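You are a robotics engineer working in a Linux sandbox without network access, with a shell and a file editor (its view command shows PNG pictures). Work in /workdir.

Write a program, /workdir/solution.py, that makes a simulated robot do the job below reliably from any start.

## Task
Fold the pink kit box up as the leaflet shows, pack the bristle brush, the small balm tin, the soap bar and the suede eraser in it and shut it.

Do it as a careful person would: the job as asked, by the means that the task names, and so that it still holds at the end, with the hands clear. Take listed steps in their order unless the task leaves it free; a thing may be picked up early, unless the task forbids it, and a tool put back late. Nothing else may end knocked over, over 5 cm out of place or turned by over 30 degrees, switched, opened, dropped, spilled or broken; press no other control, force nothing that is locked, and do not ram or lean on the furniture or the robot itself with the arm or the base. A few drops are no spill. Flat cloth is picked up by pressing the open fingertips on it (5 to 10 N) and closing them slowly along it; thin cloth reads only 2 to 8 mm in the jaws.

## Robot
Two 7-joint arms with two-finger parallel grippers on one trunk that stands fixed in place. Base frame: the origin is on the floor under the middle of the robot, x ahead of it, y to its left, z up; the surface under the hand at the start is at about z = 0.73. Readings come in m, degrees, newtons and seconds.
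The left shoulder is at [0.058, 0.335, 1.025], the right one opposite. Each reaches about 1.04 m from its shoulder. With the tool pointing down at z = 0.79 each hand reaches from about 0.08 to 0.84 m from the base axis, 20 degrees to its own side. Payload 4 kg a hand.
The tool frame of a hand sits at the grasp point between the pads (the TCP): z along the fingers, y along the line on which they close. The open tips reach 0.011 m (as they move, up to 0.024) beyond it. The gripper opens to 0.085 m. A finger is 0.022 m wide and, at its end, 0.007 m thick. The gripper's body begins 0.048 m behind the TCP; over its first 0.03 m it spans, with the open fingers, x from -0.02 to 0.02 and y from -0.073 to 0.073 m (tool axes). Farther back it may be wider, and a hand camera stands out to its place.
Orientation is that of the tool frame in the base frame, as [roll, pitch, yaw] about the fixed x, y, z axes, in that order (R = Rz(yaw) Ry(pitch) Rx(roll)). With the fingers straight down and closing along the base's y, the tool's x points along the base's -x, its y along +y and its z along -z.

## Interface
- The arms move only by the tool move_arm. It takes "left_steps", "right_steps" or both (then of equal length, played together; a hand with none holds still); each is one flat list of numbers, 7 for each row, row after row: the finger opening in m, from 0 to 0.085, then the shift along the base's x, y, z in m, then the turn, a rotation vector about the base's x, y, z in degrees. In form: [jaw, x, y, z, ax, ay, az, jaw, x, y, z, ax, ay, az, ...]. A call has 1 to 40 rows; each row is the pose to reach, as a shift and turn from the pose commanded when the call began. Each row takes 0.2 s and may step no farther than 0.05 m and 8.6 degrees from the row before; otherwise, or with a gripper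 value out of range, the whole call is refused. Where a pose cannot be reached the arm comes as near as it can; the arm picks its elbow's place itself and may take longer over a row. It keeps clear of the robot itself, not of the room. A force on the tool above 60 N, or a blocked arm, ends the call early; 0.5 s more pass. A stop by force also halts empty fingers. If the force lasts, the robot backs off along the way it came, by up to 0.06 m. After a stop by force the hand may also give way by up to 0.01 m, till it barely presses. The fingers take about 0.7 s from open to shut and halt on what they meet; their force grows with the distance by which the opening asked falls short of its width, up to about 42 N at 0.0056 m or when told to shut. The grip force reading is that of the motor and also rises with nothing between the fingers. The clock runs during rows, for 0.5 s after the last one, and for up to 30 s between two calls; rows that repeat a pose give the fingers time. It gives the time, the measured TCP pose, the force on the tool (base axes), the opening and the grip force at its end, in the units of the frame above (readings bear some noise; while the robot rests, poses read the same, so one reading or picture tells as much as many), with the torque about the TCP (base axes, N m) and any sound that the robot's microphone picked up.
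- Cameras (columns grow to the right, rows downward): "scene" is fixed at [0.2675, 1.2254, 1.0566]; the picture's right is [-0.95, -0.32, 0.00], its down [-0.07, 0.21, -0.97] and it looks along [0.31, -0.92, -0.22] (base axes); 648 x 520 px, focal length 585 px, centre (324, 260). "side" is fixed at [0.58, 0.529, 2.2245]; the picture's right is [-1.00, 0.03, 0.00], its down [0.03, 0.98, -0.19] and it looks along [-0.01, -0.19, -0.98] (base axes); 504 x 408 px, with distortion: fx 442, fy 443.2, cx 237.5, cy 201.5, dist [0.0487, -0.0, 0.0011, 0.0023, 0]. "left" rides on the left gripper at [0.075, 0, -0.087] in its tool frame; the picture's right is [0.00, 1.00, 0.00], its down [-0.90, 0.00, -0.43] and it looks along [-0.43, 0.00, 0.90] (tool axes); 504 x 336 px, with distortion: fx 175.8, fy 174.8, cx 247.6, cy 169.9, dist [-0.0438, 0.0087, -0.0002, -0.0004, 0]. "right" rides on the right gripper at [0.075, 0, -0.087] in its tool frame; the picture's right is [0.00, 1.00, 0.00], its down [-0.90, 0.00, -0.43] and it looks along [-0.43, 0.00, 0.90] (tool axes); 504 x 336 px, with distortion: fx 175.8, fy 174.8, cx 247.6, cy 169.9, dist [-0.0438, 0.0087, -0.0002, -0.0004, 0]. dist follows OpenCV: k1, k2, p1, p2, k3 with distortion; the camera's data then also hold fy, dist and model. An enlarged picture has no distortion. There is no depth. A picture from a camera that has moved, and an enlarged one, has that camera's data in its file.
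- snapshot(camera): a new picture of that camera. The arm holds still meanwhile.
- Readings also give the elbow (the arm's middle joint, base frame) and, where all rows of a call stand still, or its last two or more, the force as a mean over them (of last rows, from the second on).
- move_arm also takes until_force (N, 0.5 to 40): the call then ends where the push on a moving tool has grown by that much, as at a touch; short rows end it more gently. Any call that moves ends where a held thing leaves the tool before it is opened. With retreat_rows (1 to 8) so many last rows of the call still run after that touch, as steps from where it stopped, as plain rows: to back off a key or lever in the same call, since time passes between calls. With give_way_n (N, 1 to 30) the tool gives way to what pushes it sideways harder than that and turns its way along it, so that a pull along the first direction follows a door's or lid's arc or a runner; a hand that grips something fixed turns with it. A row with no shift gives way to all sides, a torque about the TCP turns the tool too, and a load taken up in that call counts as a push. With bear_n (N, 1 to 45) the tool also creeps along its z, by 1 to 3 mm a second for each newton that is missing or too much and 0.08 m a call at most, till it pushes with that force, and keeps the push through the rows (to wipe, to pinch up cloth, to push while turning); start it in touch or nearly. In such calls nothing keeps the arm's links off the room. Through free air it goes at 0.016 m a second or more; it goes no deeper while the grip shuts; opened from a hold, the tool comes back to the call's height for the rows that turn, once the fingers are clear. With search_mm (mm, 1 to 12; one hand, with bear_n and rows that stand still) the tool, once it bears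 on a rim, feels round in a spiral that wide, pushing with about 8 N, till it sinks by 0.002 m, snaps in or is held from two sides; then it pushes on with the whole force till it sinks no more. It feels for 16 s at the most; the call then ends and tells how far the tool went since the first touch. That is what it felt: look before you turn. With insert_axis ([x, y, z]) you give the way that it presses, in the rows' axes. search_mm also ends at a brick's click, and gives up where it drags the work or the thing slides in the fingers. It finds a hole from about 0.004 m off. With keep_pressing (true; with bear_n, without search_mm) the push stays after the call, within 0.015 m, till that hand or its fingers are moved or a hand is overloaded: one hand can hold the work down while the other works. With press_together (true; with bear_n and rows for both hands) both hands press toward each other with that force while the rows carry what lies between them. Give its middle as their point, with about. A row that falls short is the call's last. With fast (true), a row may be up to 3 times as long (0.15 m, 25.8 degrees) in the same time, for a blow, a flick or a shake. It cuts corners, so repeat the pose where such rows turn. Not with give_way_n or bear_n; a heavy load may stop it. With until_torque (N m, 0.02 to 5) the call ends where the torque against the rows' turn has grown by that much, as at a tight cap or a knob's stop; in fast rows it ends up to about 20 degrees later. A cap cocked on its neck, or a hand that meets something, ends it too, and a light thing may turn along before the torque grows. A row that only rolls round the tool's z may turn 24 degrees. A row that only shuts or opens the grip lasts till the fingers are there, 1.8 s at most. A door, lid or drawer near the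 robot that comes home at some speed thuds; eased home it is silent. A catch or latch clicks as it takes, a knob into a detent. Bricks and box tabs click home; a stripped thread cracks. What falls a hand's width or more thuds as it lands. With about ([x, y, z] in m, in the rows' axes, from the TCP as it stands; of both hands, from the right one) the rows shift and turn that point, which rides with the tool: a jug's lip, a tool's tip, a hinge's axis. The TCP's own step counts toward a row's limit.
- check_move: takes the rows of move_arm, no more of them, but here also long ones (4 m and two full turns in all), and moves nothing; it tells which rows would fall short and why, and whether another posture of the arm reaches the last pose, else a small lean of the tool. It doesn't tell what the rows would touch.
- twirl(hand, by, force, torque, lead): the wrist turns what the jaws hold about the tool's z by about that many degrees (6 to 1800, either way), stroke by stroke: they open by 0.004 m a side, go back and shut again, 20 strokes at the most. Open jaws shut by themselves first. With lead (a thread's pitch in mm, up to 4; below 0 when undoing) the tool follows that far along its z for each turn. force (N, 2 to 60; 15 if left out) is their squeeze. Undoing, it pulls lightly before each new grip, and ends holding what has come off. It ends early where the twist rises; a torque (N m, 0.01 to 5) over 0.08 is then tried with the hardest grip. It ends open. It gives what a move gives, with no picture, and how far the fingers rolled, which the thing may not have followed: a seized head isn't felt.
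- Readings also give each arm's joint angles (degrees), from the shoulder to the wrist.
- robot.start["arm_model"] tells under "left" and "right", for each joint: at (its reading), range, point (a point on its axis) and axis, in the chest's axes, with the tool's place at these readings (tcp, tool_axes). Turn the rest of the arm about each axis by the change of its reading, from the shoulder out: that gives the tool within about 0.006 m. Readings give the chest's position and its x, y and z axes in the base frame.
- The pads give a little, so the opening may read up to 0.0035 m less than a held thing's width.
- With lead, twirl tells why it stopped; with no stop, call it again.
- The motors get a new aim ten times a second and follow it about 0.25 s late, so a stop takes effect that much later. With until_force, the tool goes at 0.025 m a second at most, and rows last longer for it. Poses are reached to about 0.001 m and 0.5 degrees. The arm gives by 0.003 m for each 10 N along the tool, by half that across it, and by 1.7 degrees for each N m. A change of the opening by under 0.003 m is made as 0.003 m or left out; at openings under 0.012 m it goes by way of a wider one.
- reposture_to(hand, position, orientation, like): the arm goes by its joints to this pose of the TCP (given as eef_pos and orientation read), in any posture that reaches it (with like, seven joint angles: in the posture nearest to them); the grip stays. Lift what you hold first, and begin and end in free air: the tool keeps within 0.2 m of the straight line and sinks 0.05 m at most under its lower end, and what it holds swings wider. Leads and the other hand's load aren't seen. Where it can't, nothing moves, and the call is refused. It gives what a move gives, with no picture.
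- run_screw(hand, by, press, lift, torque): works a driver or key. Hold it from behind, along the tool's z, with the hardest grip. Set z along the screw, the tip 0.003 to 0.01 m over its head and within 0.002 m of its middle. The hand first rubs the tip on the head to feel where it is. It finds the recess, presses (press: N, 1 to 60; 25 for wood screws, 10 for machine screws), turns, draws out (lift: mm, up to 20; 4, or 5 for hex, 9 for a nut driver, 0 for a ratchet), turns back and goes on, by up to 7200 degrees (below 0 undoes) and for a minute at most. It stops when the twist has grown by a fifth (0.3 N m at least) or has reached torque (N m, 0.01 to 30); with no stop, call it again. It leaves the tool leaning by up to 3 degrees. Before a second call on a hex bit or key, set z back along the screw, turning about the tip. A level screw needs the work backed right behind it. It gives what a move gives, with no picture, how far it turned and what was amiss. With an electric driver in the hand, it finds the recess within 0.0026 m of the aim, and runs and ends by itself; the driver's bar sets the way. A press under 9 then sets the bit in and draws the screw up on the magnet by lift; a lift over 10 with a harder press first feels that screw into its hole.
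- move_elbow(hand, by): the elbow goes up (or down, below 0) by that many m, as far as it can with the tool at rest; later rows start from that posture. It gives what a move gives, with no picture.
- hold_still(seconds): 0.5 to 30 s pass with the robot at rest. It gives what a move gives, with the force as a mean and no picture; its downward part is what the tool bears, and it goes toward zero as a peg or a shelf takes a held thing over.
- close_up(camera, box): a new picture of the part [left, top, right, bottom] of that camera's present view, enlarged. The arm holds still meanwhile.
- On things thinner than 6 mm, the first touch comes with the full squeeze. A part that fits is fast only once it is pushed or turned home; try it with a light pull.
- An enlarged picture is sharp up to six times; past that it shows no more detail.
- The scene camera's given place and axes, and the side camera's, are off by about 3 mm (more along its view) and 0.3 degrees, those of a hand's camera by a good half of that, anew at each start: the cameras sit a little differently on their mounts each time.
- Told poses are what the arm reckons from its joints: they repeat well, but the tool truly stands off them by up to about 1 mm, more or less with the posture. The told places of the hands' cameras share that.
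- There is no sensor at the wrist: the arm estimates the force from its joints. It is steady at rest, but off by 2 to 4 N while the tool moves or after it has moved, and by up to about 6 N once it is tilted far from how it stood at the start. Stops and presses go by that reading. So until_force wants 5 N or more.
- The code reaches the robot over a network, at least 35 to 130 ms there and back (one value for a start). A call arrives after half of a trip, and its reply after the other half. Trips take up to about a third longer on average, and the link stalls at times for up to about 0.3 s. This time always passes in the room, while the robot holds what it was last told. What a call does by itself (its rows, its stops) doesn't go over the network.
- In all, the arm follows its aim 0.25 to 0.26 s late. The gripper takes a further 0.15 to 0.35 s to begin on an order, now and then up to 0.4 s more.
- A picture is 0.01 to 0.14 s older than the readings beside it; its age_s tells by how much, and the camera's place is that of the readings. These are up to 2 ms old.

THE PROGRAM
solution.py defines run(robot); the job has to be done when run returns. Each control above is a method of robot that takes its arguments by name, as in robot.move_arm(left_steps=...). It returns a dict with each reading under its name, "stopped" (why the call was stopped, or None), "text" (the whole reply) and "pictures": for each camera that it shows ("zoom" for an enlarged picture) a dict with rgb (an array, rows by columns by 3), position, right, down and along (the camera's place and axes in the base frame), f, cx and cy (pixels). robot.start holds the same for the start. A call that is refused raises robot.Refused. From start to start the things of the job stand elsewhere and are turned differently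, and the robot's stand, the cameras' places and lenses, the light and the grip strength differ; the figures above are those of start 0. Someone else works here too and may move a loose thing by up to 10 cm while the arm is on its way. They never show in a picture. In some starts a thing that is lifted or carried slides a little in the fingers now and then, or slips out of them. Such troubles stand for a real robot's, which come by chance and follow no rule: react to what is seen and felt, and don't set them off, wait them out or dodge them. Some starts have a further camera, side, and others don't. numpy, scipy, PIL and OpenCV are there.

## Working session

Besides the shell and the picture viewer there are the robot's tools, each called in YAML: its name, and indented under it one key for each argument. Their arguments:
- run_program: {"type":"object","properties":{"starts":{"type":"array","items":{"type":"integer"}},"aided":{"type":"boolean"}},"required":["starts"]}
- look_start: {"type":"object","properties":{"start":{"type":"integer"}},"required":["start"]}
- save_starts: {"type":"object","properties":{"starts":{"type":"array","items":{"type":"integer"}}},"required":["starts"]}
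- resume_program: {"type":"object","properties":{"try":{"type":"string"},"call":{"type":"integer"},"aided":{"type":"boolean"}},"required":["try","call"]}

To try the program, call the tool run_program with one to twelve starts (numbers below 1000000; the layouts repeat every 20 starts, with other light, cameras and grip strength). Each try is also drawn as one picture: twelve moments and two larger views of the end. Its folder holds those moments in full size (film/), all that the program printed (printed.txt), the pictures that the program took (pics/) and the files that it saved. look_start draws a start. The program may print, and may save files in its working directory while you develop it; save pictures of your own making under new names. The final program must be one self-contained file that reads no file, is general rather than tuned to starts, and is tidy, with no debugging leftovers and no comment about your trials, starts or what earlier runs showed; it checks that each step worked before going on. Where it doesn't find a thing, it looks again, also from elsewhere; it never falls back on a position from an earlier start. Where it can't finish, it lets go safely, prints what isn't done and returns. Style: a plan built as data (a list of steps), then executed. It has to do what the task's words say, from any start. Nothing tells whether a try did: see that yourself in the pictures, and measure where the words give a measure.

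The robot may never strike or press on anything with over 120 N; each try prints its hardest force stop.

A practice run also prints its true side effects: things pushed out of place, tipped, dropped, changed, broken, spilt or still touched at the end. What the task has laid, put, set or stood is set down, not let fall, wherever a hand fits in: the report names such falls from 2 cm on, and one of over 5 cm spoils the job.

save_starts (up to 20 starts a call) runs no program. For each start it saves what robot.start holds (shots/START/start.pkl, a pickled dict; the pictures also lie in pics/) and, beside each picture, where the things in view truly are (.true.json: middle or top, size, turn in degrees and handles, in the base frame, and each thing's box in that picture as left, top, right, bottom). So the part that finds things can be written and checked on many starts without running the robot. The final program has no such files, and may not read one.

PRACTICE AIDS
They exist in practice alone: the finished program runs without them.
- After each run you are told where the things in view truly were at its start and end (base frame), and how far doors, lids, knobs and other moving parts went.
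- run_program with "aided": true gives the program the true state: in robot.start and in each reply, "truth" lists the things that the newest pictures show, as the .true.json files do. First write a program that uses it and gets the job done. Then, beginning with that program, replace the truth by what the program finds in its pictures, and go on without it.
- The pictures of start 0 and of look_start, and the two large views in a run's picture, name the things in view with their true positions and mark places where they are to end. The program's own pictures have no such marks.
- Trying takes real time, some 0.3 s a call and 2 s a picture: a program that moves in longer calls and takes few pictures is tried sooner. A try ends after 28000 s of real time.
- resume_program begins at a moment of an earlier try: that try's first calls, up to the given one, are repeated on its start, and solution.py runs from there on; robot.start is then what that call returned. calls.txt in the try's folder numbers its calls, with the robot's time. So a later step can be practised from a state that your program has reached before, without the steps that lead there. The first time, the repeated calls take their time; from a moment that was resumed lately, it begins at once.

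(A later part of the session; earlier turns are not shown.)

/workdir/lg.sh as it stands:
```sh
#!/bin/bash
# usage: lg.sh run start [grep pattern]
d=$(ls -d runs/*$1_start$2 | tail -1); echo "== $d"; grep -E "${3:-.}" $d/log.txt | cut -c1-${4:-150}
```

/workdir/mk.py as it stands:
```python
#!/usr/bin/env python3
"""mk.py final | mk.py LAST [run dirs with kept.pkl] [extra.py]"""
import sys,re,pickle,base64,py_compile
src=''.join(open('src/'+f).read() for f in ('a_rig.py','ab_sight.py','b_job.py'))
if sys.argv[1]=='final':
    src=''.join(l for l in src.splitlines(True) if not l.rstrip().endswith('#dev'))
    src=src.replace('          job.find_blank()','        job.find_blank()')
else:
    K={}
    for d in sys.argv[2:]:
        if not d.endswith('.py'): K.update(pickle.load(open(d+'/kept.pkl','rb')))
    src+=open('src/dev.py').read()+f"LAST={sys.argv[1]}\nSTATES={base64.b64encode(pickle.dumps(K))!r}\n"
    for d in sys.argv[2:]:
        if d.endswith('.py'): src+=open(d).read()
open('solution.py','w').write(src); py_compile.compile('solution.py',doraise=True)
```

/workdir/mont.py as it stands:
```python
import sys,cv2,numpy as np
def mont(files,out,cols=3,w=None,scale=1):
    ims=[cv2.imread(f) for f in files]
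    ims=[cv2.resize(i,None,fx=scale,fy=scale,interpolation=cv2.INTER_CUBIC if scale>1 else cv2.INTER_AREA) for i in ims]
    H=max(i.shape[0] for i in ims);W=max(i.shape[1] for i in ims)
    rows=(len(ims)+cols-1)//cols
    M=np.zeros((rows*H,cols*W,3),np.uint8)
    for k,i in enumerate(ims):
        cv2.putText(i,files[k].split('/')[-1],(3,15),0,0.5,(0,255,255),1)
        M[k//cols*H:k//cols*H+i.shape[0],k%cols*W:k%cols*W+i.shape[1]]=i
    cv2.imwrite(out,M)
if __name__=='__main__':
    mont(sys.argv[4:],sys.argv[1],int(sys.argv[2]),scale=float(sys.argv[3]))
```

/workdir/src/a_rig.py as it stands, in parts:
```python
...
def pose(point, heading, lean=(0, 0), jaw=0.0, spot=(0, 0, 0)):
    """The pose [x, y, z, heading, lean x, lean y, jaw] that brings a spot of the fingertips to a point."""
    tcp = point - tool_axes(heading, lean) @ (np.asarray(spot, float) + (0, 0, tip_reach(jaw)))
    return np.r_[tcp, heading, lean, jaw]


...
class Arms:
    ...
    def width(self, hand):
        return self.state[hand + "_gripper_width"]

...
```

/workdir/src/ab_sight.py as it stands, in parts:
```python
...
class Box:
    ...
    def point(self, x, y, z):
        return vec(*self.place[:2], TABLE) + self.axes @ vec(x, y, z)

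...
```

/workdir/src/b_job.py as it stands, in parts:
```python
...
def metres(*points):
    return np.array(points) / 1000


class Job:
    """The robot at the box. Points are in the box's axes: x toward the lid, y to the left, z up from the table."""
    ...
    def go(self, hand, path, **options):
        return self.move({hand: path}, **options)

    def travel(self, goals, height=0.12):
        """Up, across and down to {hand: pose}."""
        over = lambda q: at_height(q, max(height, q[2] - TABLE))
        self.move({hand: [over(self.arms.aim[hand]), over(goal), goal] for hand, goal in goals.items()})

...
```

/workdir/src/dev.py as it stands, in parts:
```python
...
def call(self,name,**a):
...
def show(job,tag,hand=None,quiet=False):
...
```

View /workdir/v/h1.png

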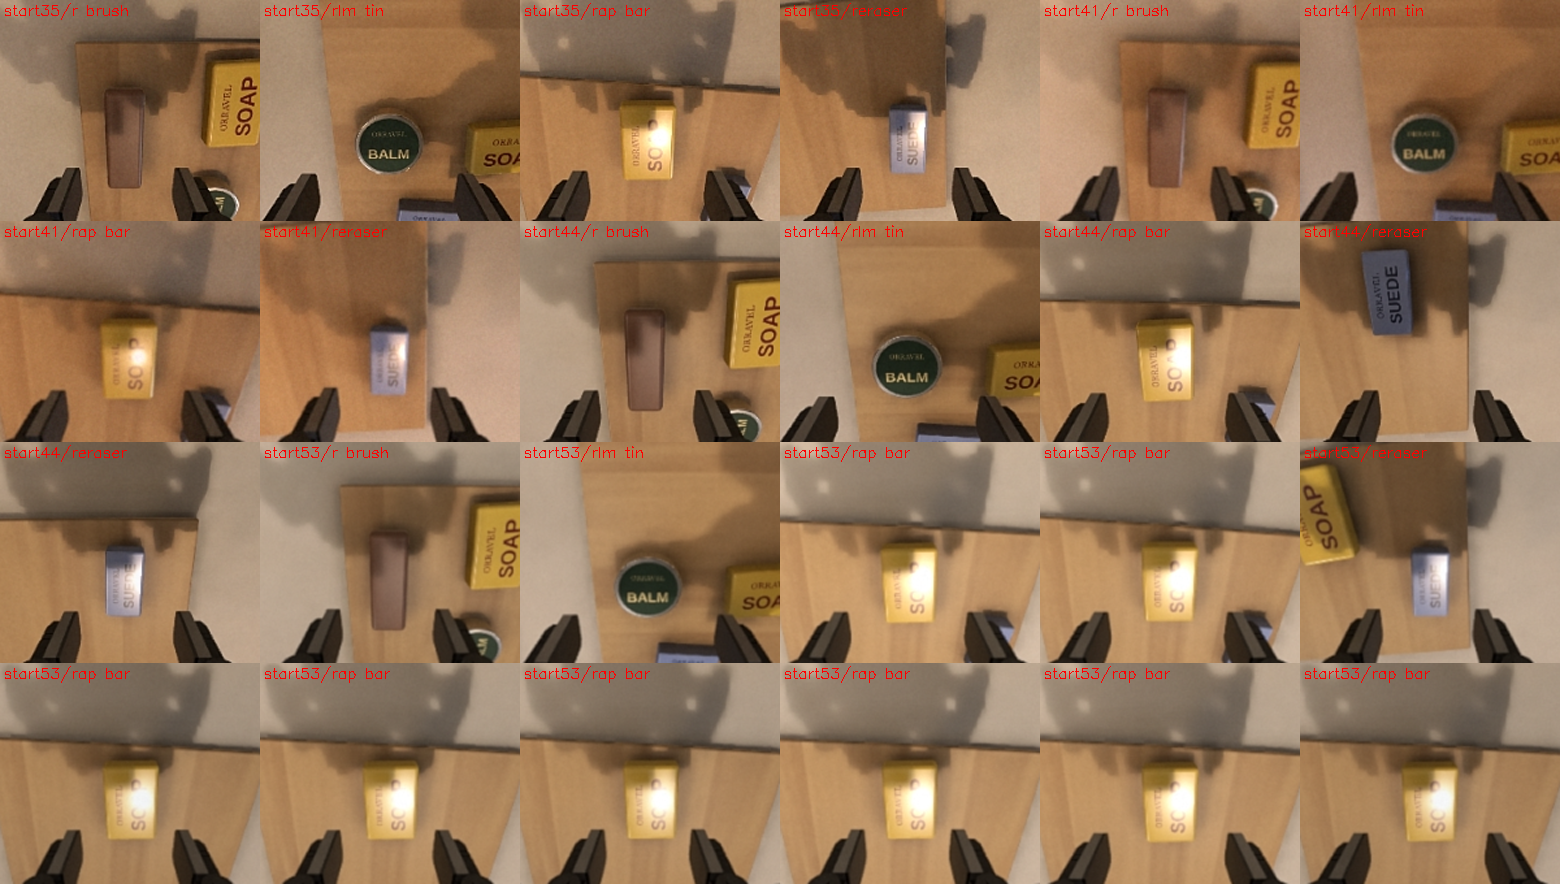

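```bash
cd /workdir && sed -n '/== lift_front/,/== lock_front/p' runs/052_start41/log.txt | cut -c1-190 | head -50; for s in 35 44 53; do ./lg.sh 052 $s "ears|off:|== lift_front|== fold_ears left|squeeze" 190; done
```

```text
[95] == lift_front  t=173 [435.3 152.1   0.5] m0.98 fw=38/38 in=20/20 err [ 0.2 -0.1  0.5]
[102] ears: sL=92 sR=92 feL?=89 feR=89 beL=86 beR=86 fw=37 in=20 box 434,153,1 |l z26 e2,-3,7 F-0,-2,13
   STOP 103 row 1 (left hand): the held thing left the tool; the commanded pose is now the measured on
[104] off: sL=69 sR=92 feL=89 feR=89 beL=85 beR=85 fw?=37 in?=20 box 434,153,1
[106] wall up: sL?=69 sR=92 feL=89 feR=90 beL=85 beR=85 fw=88 top=6 in=28 box 434,152,1 |l z25 e4,-0,7 F0,2,18 |r z69 e-0,-0,-0 F-3,-2,1
[107] crease: sL=73 sR=92 feL=115 feR=90 beL=92 beR=90 fw=91 top=50 in=22 box 440,154,-1 |l z24 e3,-2,6 F1,1,15 |r z59 e-5,3,19 F-15,-8,34
[109] roll: sL=74 sR=92 feL=107 feR=90 beL=92 beR=90 fw=90 top=30 in=47 box 440,154,-1 |l z24 e3,-2,6 F1,0,16 |r z39 e4,3,17 F-3,-4,30
[110] roll w=38.1: sL=74 sR=92 feL=102 feR=90 beL=92 beR=90 fw=86 top=29 in=54 box 440,154,-1 |l z24 e3,-2,6 F1,0,16 |r z39 e6,4,17 F2,-2,28
[112] squeeze w=37.7: sL=75 sR=78 feL=99 feR=88 beL=89 beR=89 fw=82 top=28 in=60 box 440,154,-1 |r z37 e6,4,13 F1,-2,23
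   STOP 115 row 3 (left hand): the force on the tool passed its limit at 61 N (the readings are from a
   PRINT roll the front wall over the ears and lock it: stopped in row 3 (left hand): the force on the tool passed its limit at 61 N (the readings are from after the stop); the commanded pos
[123] == lock_front  t=239 [490.2 152.3   1.9] m0.98 fw=49/50 top=21/22 in=38/36 sL=72/71 sR=71/70 err [ 0.  -0.5  0.6]
== runs/052_start35
[60] == fold_ears right t=106 [438.6 159.9  -1.8] m0.98 sR=72/71 feR=88/89 beR=89/89 err [-1.1  0.5  0.1]
[78] == fold_ears left t=140 [438.9 159.9  -1.8] m0.98 sL=72/71 feL=88/89 beL=91/89 err [-1.3  0.2  0. ]
[96] == lift_front  t=171 [443.8 160.8  -1.6] m0.98 fw=35/35 in=19/19 err [-1.2  0.6 -0.2]
[103] ears: sL=92 sR=92 feL?=89 feR=89 beL=85 beR=87 fw=34 in=19 box 443,162,-1 |l z33 e4,-1,10 F0,-0,19
[104] off: sL=92 sR=92 feL=89 feR=89 beL=85 beR=87 fw?=34 in?=19 box 443,162,-1
[113] squeeze w=9.1: sL=88 sR=88 feL=90 feR=90 beL=86 beR=88 fw=90 top=71 in=109 box 444,160,-2 |r z22 e1,-0,-0 F-0,-0,-0
== runs/052_start44
[62] == fold_ears right t=107 [464.2 169.8   0.6] m0.98 sR=71/71 feR=88/89 beR=90/90 err [-0.4  0.2  0.1]
[81] == fold_ears left t=143 [464.3 170.    0.5] m0.98 sL=72/70 feL=88/89 beL=90/89 err [-0.4  0.3 -0.2]
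[98] == lift_front  t=171 [468.9 171.1   0.6] m0.98 fw=32/32 in=21/22 err [-0.5  0.3 -0.2]
[105] ears: sL=92 sR=92 feL?=89 feR=89 beL=84 beR=85 fw=32 in=22 box 469,173,1 |l z35 e5,-2,13 F-0,-0,22
[106] off: sL=92 sR=92 feL=89 feR=89 beL=84 beR=85 fw?=32 in?=22 box 469,172,1
[114] squeeze w=9.2: sL=88 sR=88 feL=90 feR=90 beL=86 beR=86 fw=90 top=68 in=112 box 469,172,0 |r z22 e0,0,-0 F0,-2,-0
== runs/052_start53
[61] == fold_ears right t=108 [453.6 161.7  -1.4] m0.98 sR=71/70 feR=88/89 beR=90/89 err [1.2 0.1 0.1]
[80] == fold_ears left t=145 [454.1 161.3  -1.4] m0.98 sL=72/71 feL=89/89 beL=90/89 err [1.4 0.2 0. ]
[96] == lift_front  t=174 [456.5 161.4  -1.2] m0.98 fw=35/34 in=19/19 err [ 1.2 -0.3  0.3]
[103] ears: sL=92 sR=92 feL?=89 feR=89 beL=85 beR=85 fw=34 in=19 box 455,162,-1 |l z36 e4,-3,13 F0,2,21
[104] off: sL=92 sR=92 feL=89 feR=89 beL=85 beR=84 fw?=34 in?=19 box 455,162,-1
[113] squeeze w=9.2: sL=88 sR=88 feL=90 feR=90 beL=86 beR=84 fw=90 top=70 in=110 box 457,161,-1 |r z22 e1,-0,-1 F2,-0,-3
```

```bash
cd /workdir && sed -n 95,112p runs/052_start41/calls.txt | cut -c1-250; ls runs/052_start41/film; for s in 9 2 7 12 18; do ./lg.sh 050 $s "ears:|off:" 190; done
```

```text
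95 173.5 s snapshot
96 183.0 s move_arm
97 185.0 s move_arm
98 186.9 s move_arm
99 187.8 s move_arm
100 188.5 s move_arm
101 189.3 s move_arm
102 190.1 s move_arm
103 191.2 s move_arm
104 193.0 s move_arm
105 197.1 s move_arm
106 199.7 s move_arm
107 201.5 s move_arm
108 203.4 s move_arm
109 206.9 s move_arm
110 208.7 s move_arm
111 210.2 s move_arm
112 211.6 s move_arm
00_0s.png
01_37s.png
02_62s.png
03_86s.png
04_109s.png
05_138s.png
06_193s.png
07_254s.png
08_318s.png
09_394s.png
10_494s.png
11_616s.png
== runs/050_start9
[98] ears: sL=86 sR=85 feL?=89 feR=92 beL=87 beR=88 fw=36 in=25 box 567,269,-2 |l z45 e1,1,1 F-0,0,4
[102] ears: sL=92 sR=92 feL?=89 feR=92 beL=84 beR=84 fw=36 in=25 box 567,268,-1 |l z27 e4,-2,9 F1,-1,13
[103] off: sL=92 sR=92 feL=88 feR=92 beL=85 beR=85 fw?=36 in?=25 box 567,268,-1
== runs/050_start2
[94] ears: sL=86 sR=90 feL?=89 feR=92 beL=89 beR=89 fw=37 in=23 box 506,214,-4 |l z45 e1,-0,1 F-1,-1,2
[98] ears: sL=92 sR=91 feL?=89 feR=92 beL=84 beR=85 fw=37 in=23 box 506,214,-4 |l z33 e4,-0,10 F-1,-1,14
[99] off: sL=92 sR=92 feL=89 feR=92 beL=85 beR=86 fw?=37 in?=23 box 506,214,-4
== runs/050_start7
[97] ears: sL=86 sR=90 feL?=89 feR=89 beL=89 beR=88 fw=34 in=20 box 576,170,-1 |l z45 e0,0,1 F0,2,7
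[101] ears: sL=92 sR=92 feL?=89 feR=89 beL=85 beR=84 fw=34 in=20 box 576,170,-1 |l z37 e5,-1,14 F-1,2,22
[102] off: sL=92 sR=92 feL=89 feR=89 beL=85 beR=84 fw?=34 in?=20 box 576,169,-1
== runs/050_start12
[93] ears: sL=83 sR=90 feL?=88 feR=89 beL=89 beR=88 fw=36 in=20 box 498,117,-3 |l z45 e0,0,1 F0,-0,4
[97] ears: sL=92 sR=92 feL?=88 feR=89 beL=84 beR=84 fw=36 in=20 box 497,116,-3 |l z39 e5,-3,13 F-1,1,22
[98] off: sL=92 sR=92 feL=88 feR=89 beL=84 beR=84 fw?=36 in?=20 box 497,116,-3
== runs/050_start18
[91] ears: sL=86 sR=85 feL?=89 feR=89 beL=88 beR=88 fw=36 in=20 box 457,164,-4 |l z45 e0,0,1 F1,-0,6
[95] ears: sL=92 sR=92 feL?=89 feR=89 beL=85 beR=85 fw=36 in=20 box 457,163,-4 |l z36 e4,-3,12 F0,-1,22
[96] off: sL=92 sR=92 feL=89 feR=89 beL=85 beR=85 fw?=36 in?=20 box 457,163,-4
```

```bash
cd /workdir && cat > x1.py <<'EOF'
def stand_sides(self):
    box = self.box
    around = lambda y, z, jaw: box.pose((-0.035, y, z), 180, jaw=jaw)
    on_ears = lambda y, z: box.pose((0.075, y, z), 0, jaw=0.085)
    self.travel({"right": around(-0.104, 0.07, 0.05), "left": on_ears(0.014, 0.075)}, 0.13)
    self.go("right", [around(*q) for q in metres((-104, 8, 50), (-98, 7, 28), (-93.5, 6, 14), (-91.5, 5, 6))], step=0.02)
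    self.go("left", [on_ears(*q) for q in metres((14, 58), (7, 50), (0, 44))], step=0.008)
    def zoom():
        p=self.arms.robot.start['pictures']['scene']
        d=box.point(0.075,0,0.04)-p['position']; u=d@p['right']/(d@p['along'])*p['f']+p['cx']; v=d@p['down']/(d@p['along'])*p['f']+p['cy']
        self.arms.call('close_up',camera='left',box=[150,110,350,240])
    self.arms.call('snapshot',camera='left')
    for z in (44,40,36,32,28,24,20,16):
        self.go('left',[on_ears(0,z/1000)]*2)
        zoom()
        show(self,f'z{z} w={self.arms.width("left")*1000:.1f} g={self.arms.state["left_grip_force"]} T{self.arms.state["left_ft_torque"]}','left')
    raise SystemExit
Job.stand_sides=stand_sides
_run=run
def run(robot):
    try: _run(robot)
    except SystemExit: pass
EOF
./mk.py 99 runs/052_start41 x1.py
```

```text
(no output)
```

resume_program:
  try: "052_start41"
  call: 95
  aided: true

```text
start 41: the program crashed; ended at 188 s after 8 calls; force stops 0; side effects: ck box right side is still touched; ck box right back ear is still touched; ck box left back ear is still touched; picture: runs/053_start41/film.png
truly, at the start (base frame, m): pink kit box middle [0.435, 0.155, 0.731], turned -90.0 degrees; bristle brush middle [0.505, -0.16, 0.749], turned -90.0 degrees; pink kit box inside top [0.437, 0.155, 0.733], turned -90.0 degrees; small balm tin middle [0.43, -0.095, 0.748], turned -90.0 degrees; soap bar middle [0.425, -0.188, 0.748], turned -86.0 degrees; suede eraser middle [0.352, -0.13, 0.747], turned -95.0 degrees; pink kit box back wall middle [0.537, 0.155, 0.731], turned to -0.0 degrees (shut 90.0, open 0.0); pink kit box left back ear middle [0.536, 0.271, 0.731], turned to 0.0 degrees (shut 90.0, open 0.0); pink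 kit box lid middle [0.633, 0.155, 0.731], turned to 0.0 degrees (shut 90.0, open 0.0); pink kit box left side middle [0.435, 0.271, 0.731], turned to 0.0 degrees (shut 90.0, open 0.0); pink kit box right back ear middle [0.536, 0.039, 0.731], turned to 0.0 degrees (shut 90.0, open 0.0); pink kit box left lid wing middle [0.636, 0.261, 0.731], turned to 0.0 degrees (shut 90.0, open 0.0); pink kit box right side middle [0.435, 0.039, 0.731], turned to 0.0 degrees (shut 90.0, open 0.0); pink kit box right lid wing middle [0.636, 0.049, 0.731], turned to 0.0 degrees (shut 90.0, open 0.0); pink kit box front wall middle [0.334, 0.155, 0.731], turned to -0.0 degrees (shut 90.0, open 0.0); pink kit box left front ear middle [0.333, 0.271, 0.731], turned to -0.0 degrees (shut 90.0, open 0.0)
truly, at the end (base frame, m): pink kit box middle [0.434, 0.154, 0.731], turned -90.0 degrees; bristle brush middle [0.505, -0.16, 0.749], turned -90.0 degrees; pink kit box inside top [0.436, 0.154, 0.733], turned -90.0 degrees; small balm tin middle [0.43, -0.095, 0.748], turned -90.0 degrees; soap bar middle [0.425, -0.188, 0.748], turned -86.0 degrees; suede eraser middle [0.352, -0.13, 0.747], turned -95.0 degrees; pink kit box right side middle [0.435, 0.061, 0.756], turned to 86.0 degrees (shut 90.0, open 0.0); pink kit box right front ear middle [0.361, 0.09, 0.758], turned to 88.9 degrees (shut 90.0, open 0.0); pink kit box back wall middle [0.536, 0.155, 0.731], turned to 0.0 degrees (shut 90.0, open 0.0); pink kit box right back ear middle [0.509, 0.089, 0.758], turned to 87.8 degrees (shut 90.0, open 0.0); pink kit box left back ear middle [0.508, 0.22, 0.758], turned to 88.5 degrees (shut 90.0, open 0.0); pink kit box front wall middle [0.338, 0.154, 0.746], turned to 37.0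 degrees (shut 90.0, open 0.0); pink kit box left side middle [0.434, 0.247, 0.756], turned to 86.2 degrees (shut 90.0, open 0.0); pink kit box wall top middle [0.316, 0.154, 0.763], turned to 1.2 degrees (shut 90.0, open 0.0); pink kit box lid middle [0.632, 0.155, 0.731], turned to -0.0 degrees (shut 90.0, open 0.0); pink kit box inner wall middle [0.3, 0.154, 0.786], turned to 19.9 degrees (shut 90.0, open 0.0)
truly, parts that move: pink kit box back wall turns from 90 (shut) to 0 (open) degrees: -0 at the start, -0 to -0 on the way, 0 at the end; pink kit box left back ear turns from 90 (shut) to 0 (open) degrees: 0 at the start, -4.8 to 171.9 on the way, 88.5 at the end; pink kit box lid turns from 90 (shut) to 0 (open) degrees: 0 at the start, 0 to 0 on the way, -0 at the end; pink kit box left side turns from 90 (shut) to 0 (open) degrees: 0 at the start, 0 to 137.3 on the way, 86.2 at the end; pink kit box right back ear turns from 90 (shut) to 0 (open) degrees: 0 at the start, -4.1 to 172 on the way, 87.8 at the end; pink kit box left lid wing turns from 90 (shut) to 0 (open) degrees: 0 at the start, 0 to 0 on the way, 0 at the end; pink kit box right side turns from 90 (shut) to 0 (open) degrees: 0 at the start, 0 to 136.9 on the way, 86 at the end; pink kit box right lid wing turns from 90 (shut) to 0 (open) degrees: 0 at the start, 0 to 0 on the way, 0 at the end
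Traceback (most recent call last):
  File "solution.py", line 1054, in run
    try: _run(robot)
         ~~~~^^^^^^^
  File "solution.py", line 948, in run
    carry_out(job, left[0])
    ~~~~~~~~~^^^^^^^^^^^^^^
  File "solution.py", line 924, in carry_out
    step.action(job, *step.arguments)
    ~~~~~~~~~~~^^^^^^^^^^^^^^^^^^^^^^
  File "solution.py", line 651, in lock_front
    self.stand_sides()
    ~~~~~~~~~~~~~~~~^^
  File "solution.py", line 1048, in stand_sides
    zoom()
    ~~~~^^
  File "solution.py", line 1042, in zoom
    p=self.arms.robot.start['pictures']['scene']
      ~~~~~~~~~~~~~~~~~~~~~~~~~~~~~~~~~^^^^^^^^^
KeyError: 'scene'
```

```bash
cd /workdir && sed -i "/pictures'\]\['scene'\]/d; /d=box.point(0.075,0,0.04)/d" x1.py && cat x1.py && ./mk.py 99 runs/052_start41 x1.py
```

```text
def stand_sides(self):
    box = self.box
    around = lambda y, z, jaw: box.pose((-0.035, y, z), 180, jaw=jaw)
    on_ears = lambda y, z: box.pose((0.075, y, z), 0, jaw=0.085)
    self.travel({"right": around(-0.104, 0.07, 0.05), "left": on_ears(0.014, 0.075)}, 0.13)
    self.go("right", [around(*q) for q in metres((-104, 8, 50), (-98, 7, 28), (-93.5, 6, 14), (-91.5, 5, 6))], step=0.02)
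    self.go("left", [on_ears(*q) for q in metres((14, 58), (7, 50), (0, 44))], step=0.008)
    def zoom():
        self.arms.call('close_up',camera='left',box=[150,110,350,240])
    self.arms.call('snapshot',camera='left')
    for z in (44,40,36,32,28,24,20,16):
        self.go('left',[on_ears(0,z/1000)]*2)
        zoom()
        show(self,f'z{z} w={self.arms.width("left")*1000:.1f} g={self.arms.state["left_grip_force"]} T{self.arms.state["left_ft_torque"]}','left')
    raise SystemExit
Job.stand_sides=stand_sides
_run=run
def run(robot):
    try: _run(robot)
    except SystemExit: pass
```

resume_program:
  try: "052_start41"
  call: 95
  aided: true

```text
start 41: the program ran to its end; ended at 196 s after 23 calls; force stops 0; side effects: ck box right side is still touched; ck box right back ear is still touched; ck box left back ear is still touched; picture: runs/054_start41/film.png
truly, at the start (base frame, m): pink kit box middle [0.435, 0.155, 0.731], turned -90.0 degrees; bristle brush middle [0.505, -0.16, 0.749], turned -90.0 degrees; pink kit box inside top [0.437, 0.155, 0.733], turned -90.0 degrees; small balm tin middle [0.43, -0.095, 0.748], turned -90.0 degrees; soap bar middle [0.425, -0.188, 0.748], turned -86.0 degrees; suede eraser middle [0.352, -0.13, 0.747], turned -95.0 degrees; pink kit box back wall middle [0.537, 0.155, 0.731], turned to -0.0 degrees (shut 90.0, open 0.0); pink kit box left back ear middle [0.536, 0.271, 0.731], turned to 0.0 degrees (shut 90.0, open 0.0); pink kit box lid middle [0.633, 0.155, 0.731], turned to 0.0 degrees (shut 90.0, open 0.0); pink kit box left side middle [0.435, 0.271, 0.731], turned to 0.0 degrees (shut 90.0, open 0.0); pink kit box right back ear middle [0.536, 0.039, 0.731], turned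 to 0.0 degrees (shut 90.0, open 0.0); pink kit box left lid wing middle [0.636, 0.261, 0.731], turned to 0.0 degrees (shut 90.0, open 0.0); pink kit box right side middle [0.435, 0.039, 0.731], turned to 0.0 degrees (shut 90.0, open 0.0); pink kit box right lid wing middle [0.636, 0.049, 0.731], turned to 0.0 degrees (shut 90.0, open 0.0); pink kit box front wall middle [0.334, 0.155, 0.731], turned to -0.0 degrees (shut 90.0, open 0.0); pink kit box left front ear middle [0.333, 0.271, 0.731], turned to -0.0 degrees (shut 90.0, open 0.0)
truly, at the end (base frame, m): pink kit box middle [0.433, 0.153, 0.731], turned -90.0 degrees; bristle brush middle [0.505, -0.16, 0.749], turned -90.0 degrees; pink kit box inside top [0.435, 0.153, 0.733], turned -90.0 degrees; small balm tin middle [0.43, -0.095, 0.748], turned -90.0 degrees; soap bar middle [0.425, -0.188, 0.748], turned -86.0 degrees; suede eraser middle [0.352, -0.13, 0.747], turned -95.0 degrees; pink kit box right side middle [0.434, 0.063, 0.756], turned to 92.0 degrees (shut 90.0, open 0.0); pink kit box back wall middle [0.535, 0.154, 0.731], turned to 0.0 degrees (shut 90.0, open 0.0); pink kit box right front ear middle [0.36, 0.091, 0.755], turned to 88.9 degrees (shut 90.0, open 0.0); pink kit box right back ear middle [0.51, 0.091, 0.755], turned to 84.1 degrees (shut 90.0, open 0.0); pink kit box left back ear middle [0.509, 0.217, 0.755], turned to 84.6 degrees (shut 90.0, open 0.0); pink kit box front wall middle [0.337, 0.153, 0.746], turned to 37.0 degrees (shut 90.0, open 0.0); pink kit box lid middle [0.631, 0.155, 0.732], turned to -0.0 degrees (shut 90.0, open 0.0); pink kit box left side middle [0.433, 0.244, 0.756], turned to 92.0 degrees (shut 90.0, open 0.0); pink kit box wall top middle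 [0.315, 0.152, 0.763], turned to 1.2 degrees (shut 90.0, open 0.0); pink kit box inner wall middle [0.3, 0.152, 0.786], turned to 19.9 degrees (shut 90.0, open 0.0)
truly, parts that move: pink kit box back wall turns from 90 (shut) to 0 (open) degrees: -0 at the start, -0 to -0 on the way, 0 at the end; pink kit box left back ear turns from 90 (shut) to 0 (open) degrees: 0 at the start, 0 to 88.9 on the way, 84.6 at the end; pink kit box lid turns from 90 (shut) to 0 (open) degrees: 0 at the start, 0 to 0 on the way, -0 at the end; pink kit box left side turns from 90 (shut) to 0 (open) degrees: 0 at the start, 0 to 92 on the way, 92 at the end; pink kit box right back ear turns from 90 (shut) to 0 (open) degrees: 0 at the start, 0 to 88.8 on the way, 84.1 at the end; pink kit box left lid wing turns from 90 (shut) to 0 (open) degrees: 0 at the start, 0 to 0 on the way, 0 at the end; pink kit box right side turns from 90 (shut) to 0 (open) degrees: 0 at the start, 0 to 92 on the way, 92 at the end; pink kit box right lid wing turns from 90 (shut) to 0 (open) degrees: 0 at the start, 0 to 0 on the way, 0 at the end
```

```bash
cd /workdir && cat runs/054_start41/log.txt | cut -c1-200; ls runs/054_start41/pics; python3 mont.py v/m.png 3 0.9 $(ls runs/054_start41/pics/*zoom*.png | head -9)
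```

```text
[3] == flat  t=175 [435.2 152.3   0.5] m0.98  err [0.  0.  0.5]
[9] z44 w=85.1 g=0.0 T[-0.15, 0.0, 0.02]: sL=86 sR=88 feL?=89 feR=89 beL=88 beR=88 fw=37 in=20 box 434,154,0 |l z46 e-0,-1,2 F-1,1,5
[11] z40 w=85.8 g=1.0 T[-0.01, -0.08, 0.01]: sL=90 sR=91 feL?=89 feR=89 beL=87 beR=87 fw=37 in=20 box 434,154,0 |l z42 e1,-1,2 F-1,-1,6
[13] z36 w=86.9 g=2.6 T[-0.09, -0.03, 0.1]: sL=92 sR=92 feL?=89 feR=89 beL=87 beR=87 fw=37 in=20 box 434,153,0 |l z41 e1,-1,4 F-0,-1,9
[15] z32 w=87.3 g=3.7 T[0.13, 0.07, -0.01]: sL=92 sR=92 feL?=89 feR=89 beL=87 beR=87 fw=37 in=20 box 434,153,0 |l z38 e1,-1,5 F1,-1,10
[17] z28 w=87.3 g=2.5 T[-0.16, 0.05, 0.09]: sL=92 sR=92 feL?=89 feR=89 beL=86 beR=86 fw=37 in=20 box 434,153,0 |l z36 e2,-2,7 F-0,-1,15
[19] z24 w=87.7 g=2.1 T[-0.29, 0.17, 0.12]: sL=92 sR=92 feL?=89 feR=89 beL=85 beR=84 fw=37 in=20 box 434,153,0 |l z35 e3,-2,10 F0,-1,19
[21] z20 w=87.7 g=0.1 T[-0.3, 0.17, 0.16]: sL=92 sR=92 feL?=89 feR=89 beL=84 beR=84 fw=37 in=20 box 433,153,0 |l z32 e3,-2,11 F1,-0,20
[23] z16 w=87.3 g=0.0 T[-0.47, 0.0, 0.1]: sL=92 sR=92 feL?=89 feR=89 beL=84 beR=84 fw=37 in=20 box 433,153,0 |l z28 e3,-3,11 F0,-0,20
120_right.json
120_right.png
122_left.json
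122_left.png
123_right.json
123_right.png
128_left.json
128_left.png
130_zoom.json
130_zoom.png
132_zoom.json
132_zoom.png
134_zoom.json
134_zoom.png
136_zoom.json
136_zoom.png
138_zoom.json
138_zoom.png
141_zoom.json
141_zoom.png
143_zoom.json
143_zoom.png
145_zoom.json
145_zoom.png
```

View /workdir/v/m.png

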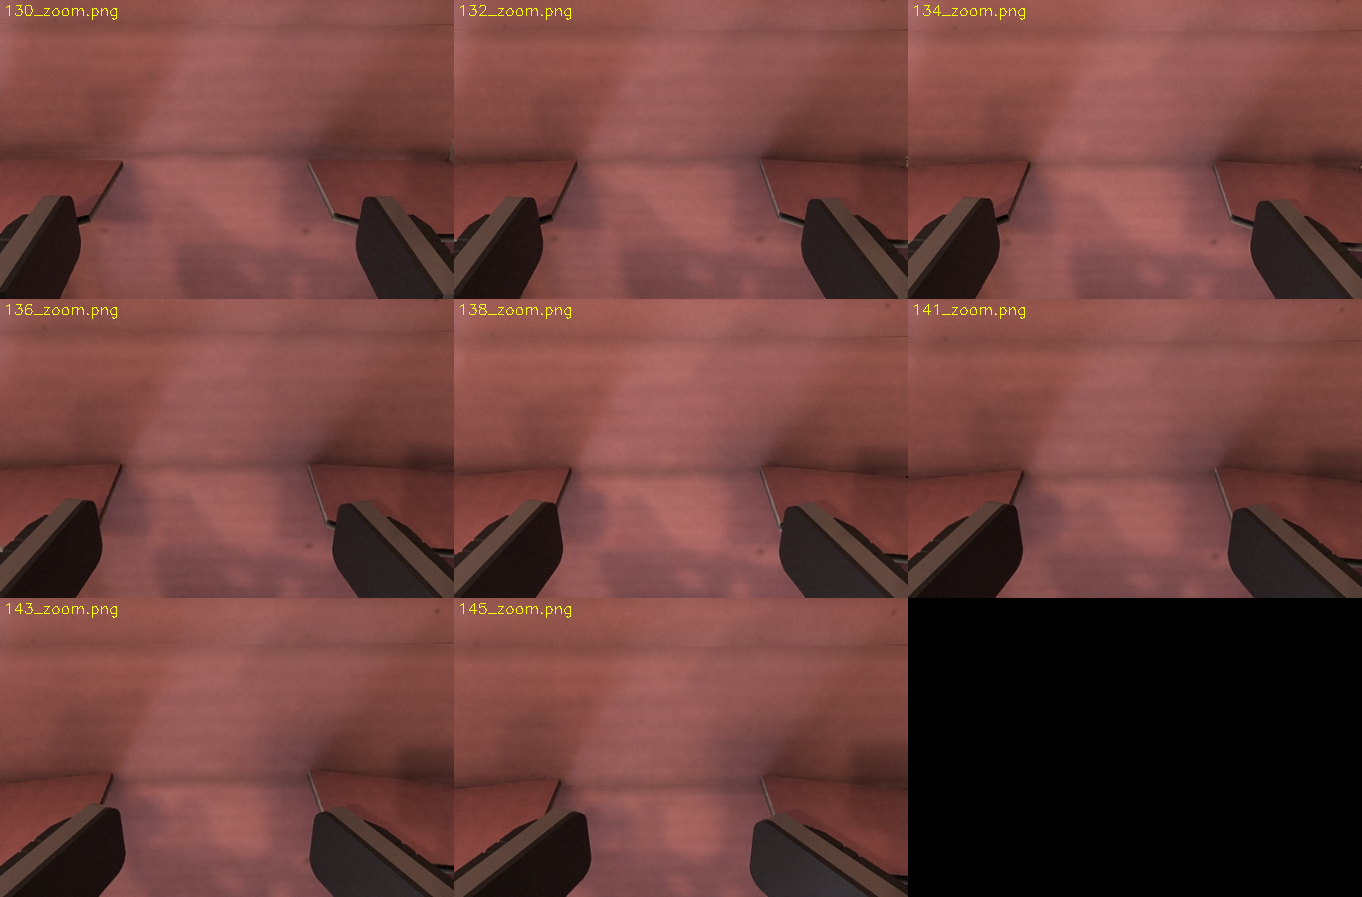

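```bash
cd /workdir && ls v | head -80; ls runs | head -8; ls runs/002*/pics | head -30; ./lg.sh 052 44 "wall up|crease|roll|squeeze|lock|drag|home|NOTE" 200
```

```text
a.png
all_left.png
all_right.png
all_scene.png
all_side.png
b.png
h1.png
m.png
m1.png
rect.png
rect_raw.png
002_start17
003_start19
004_start19
005_start19
006_start19
007_start19
008_start19
009_start19
000_left.json
000_left.png
000_right.json
000_right.png
000_scene.json
000_scene.png
000_side.json
000_side.png
001_zoom.json
001_zoom.png
002_zoom.json
002_zoom.png
003_zoom.json
003_zoom.png
004_zoom.json
004_zoom.png
005_zoom.json
005_zoom.png
006_zoom.json
006_zoom.png
007_zoom.json
007_zoom.png
008_zoom.json
008_zoom.png
== runs/052_start44
[108] wall up: sL=92 sR=92 feL=90 feR=89 beL=84 beR=85 fw=85 top=6 in=31 box 469,172,1 |l z35 e4,-2,12 F-0,-0,22 |r z70 e-1,-0,1 F-2,-1,1
[109] crease: sL=92 sR=92 feL=90 feR=90 beL=85 beR=86 fw=90 top=68 in=42 box 469,173,1 |l z35 e4,-2,12 F-0,-0,21 |r z52 e1,3,11 F-3,-0,17
[111] roll: sL=92 sR=92 feL=90 feR=90 beL=85 beR=86 fw=90 top=68 in=81 box 469,173,1 |l z35 e4,-2,12 F-1,-0,21 |r z24 e1,1,3 F-1,0,5
[112] roll w=11.8: sL=92 sR=92 feL=90 feR=90 beL=85 beR=86 fw=90 top=68 in=107 box 469,173,1 |l z35 e4,-2,12 F-1,-0,21 |r z20 e0,-0,-0 F1,0,-1
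[114] squeeze w=9.2: sL=88 sR=88 feL=90 feR=90 beL=86 beR=86 fw=90 top=68 in=112 box 469,172,0 |r z22 e0,0,-0 F0,-2,-0
   NOTE 117 heard: click, click
[118] lock: sL=89 sR=89 feL=90 feR=90 beL=86 beR=86 fw=90 top=80 in=100 box 469,171,0 |l z54 e4,-2,18 F-0,-2,46 |r z21 e-0,-0,-1 F1,-1,1
[119] home: sL=89 sR=89 feL=90 feR=90 beL=86 beR=86 fw=90 top=85 in=94 box 469,171,0 |l z53 e4,-1,18 F0,-3,44 |r z15 e-0,-0,0 F-0,-1,0
[124] == lock_front  t=226 [474.6 172.7   0.2] m0.98 fw=88/89 top=90/86 in=90/93 sL=90/89 sR=90/89 err [ 0.  -0.1  0. ]
```

```bash
cd /workdir && python3 mont.py v/m.png 3 0.8 runs/002_start17/pics/00[1-8]_zoom.png runs/002_start17/pics/000_side.png
```

```text
(no output)
```

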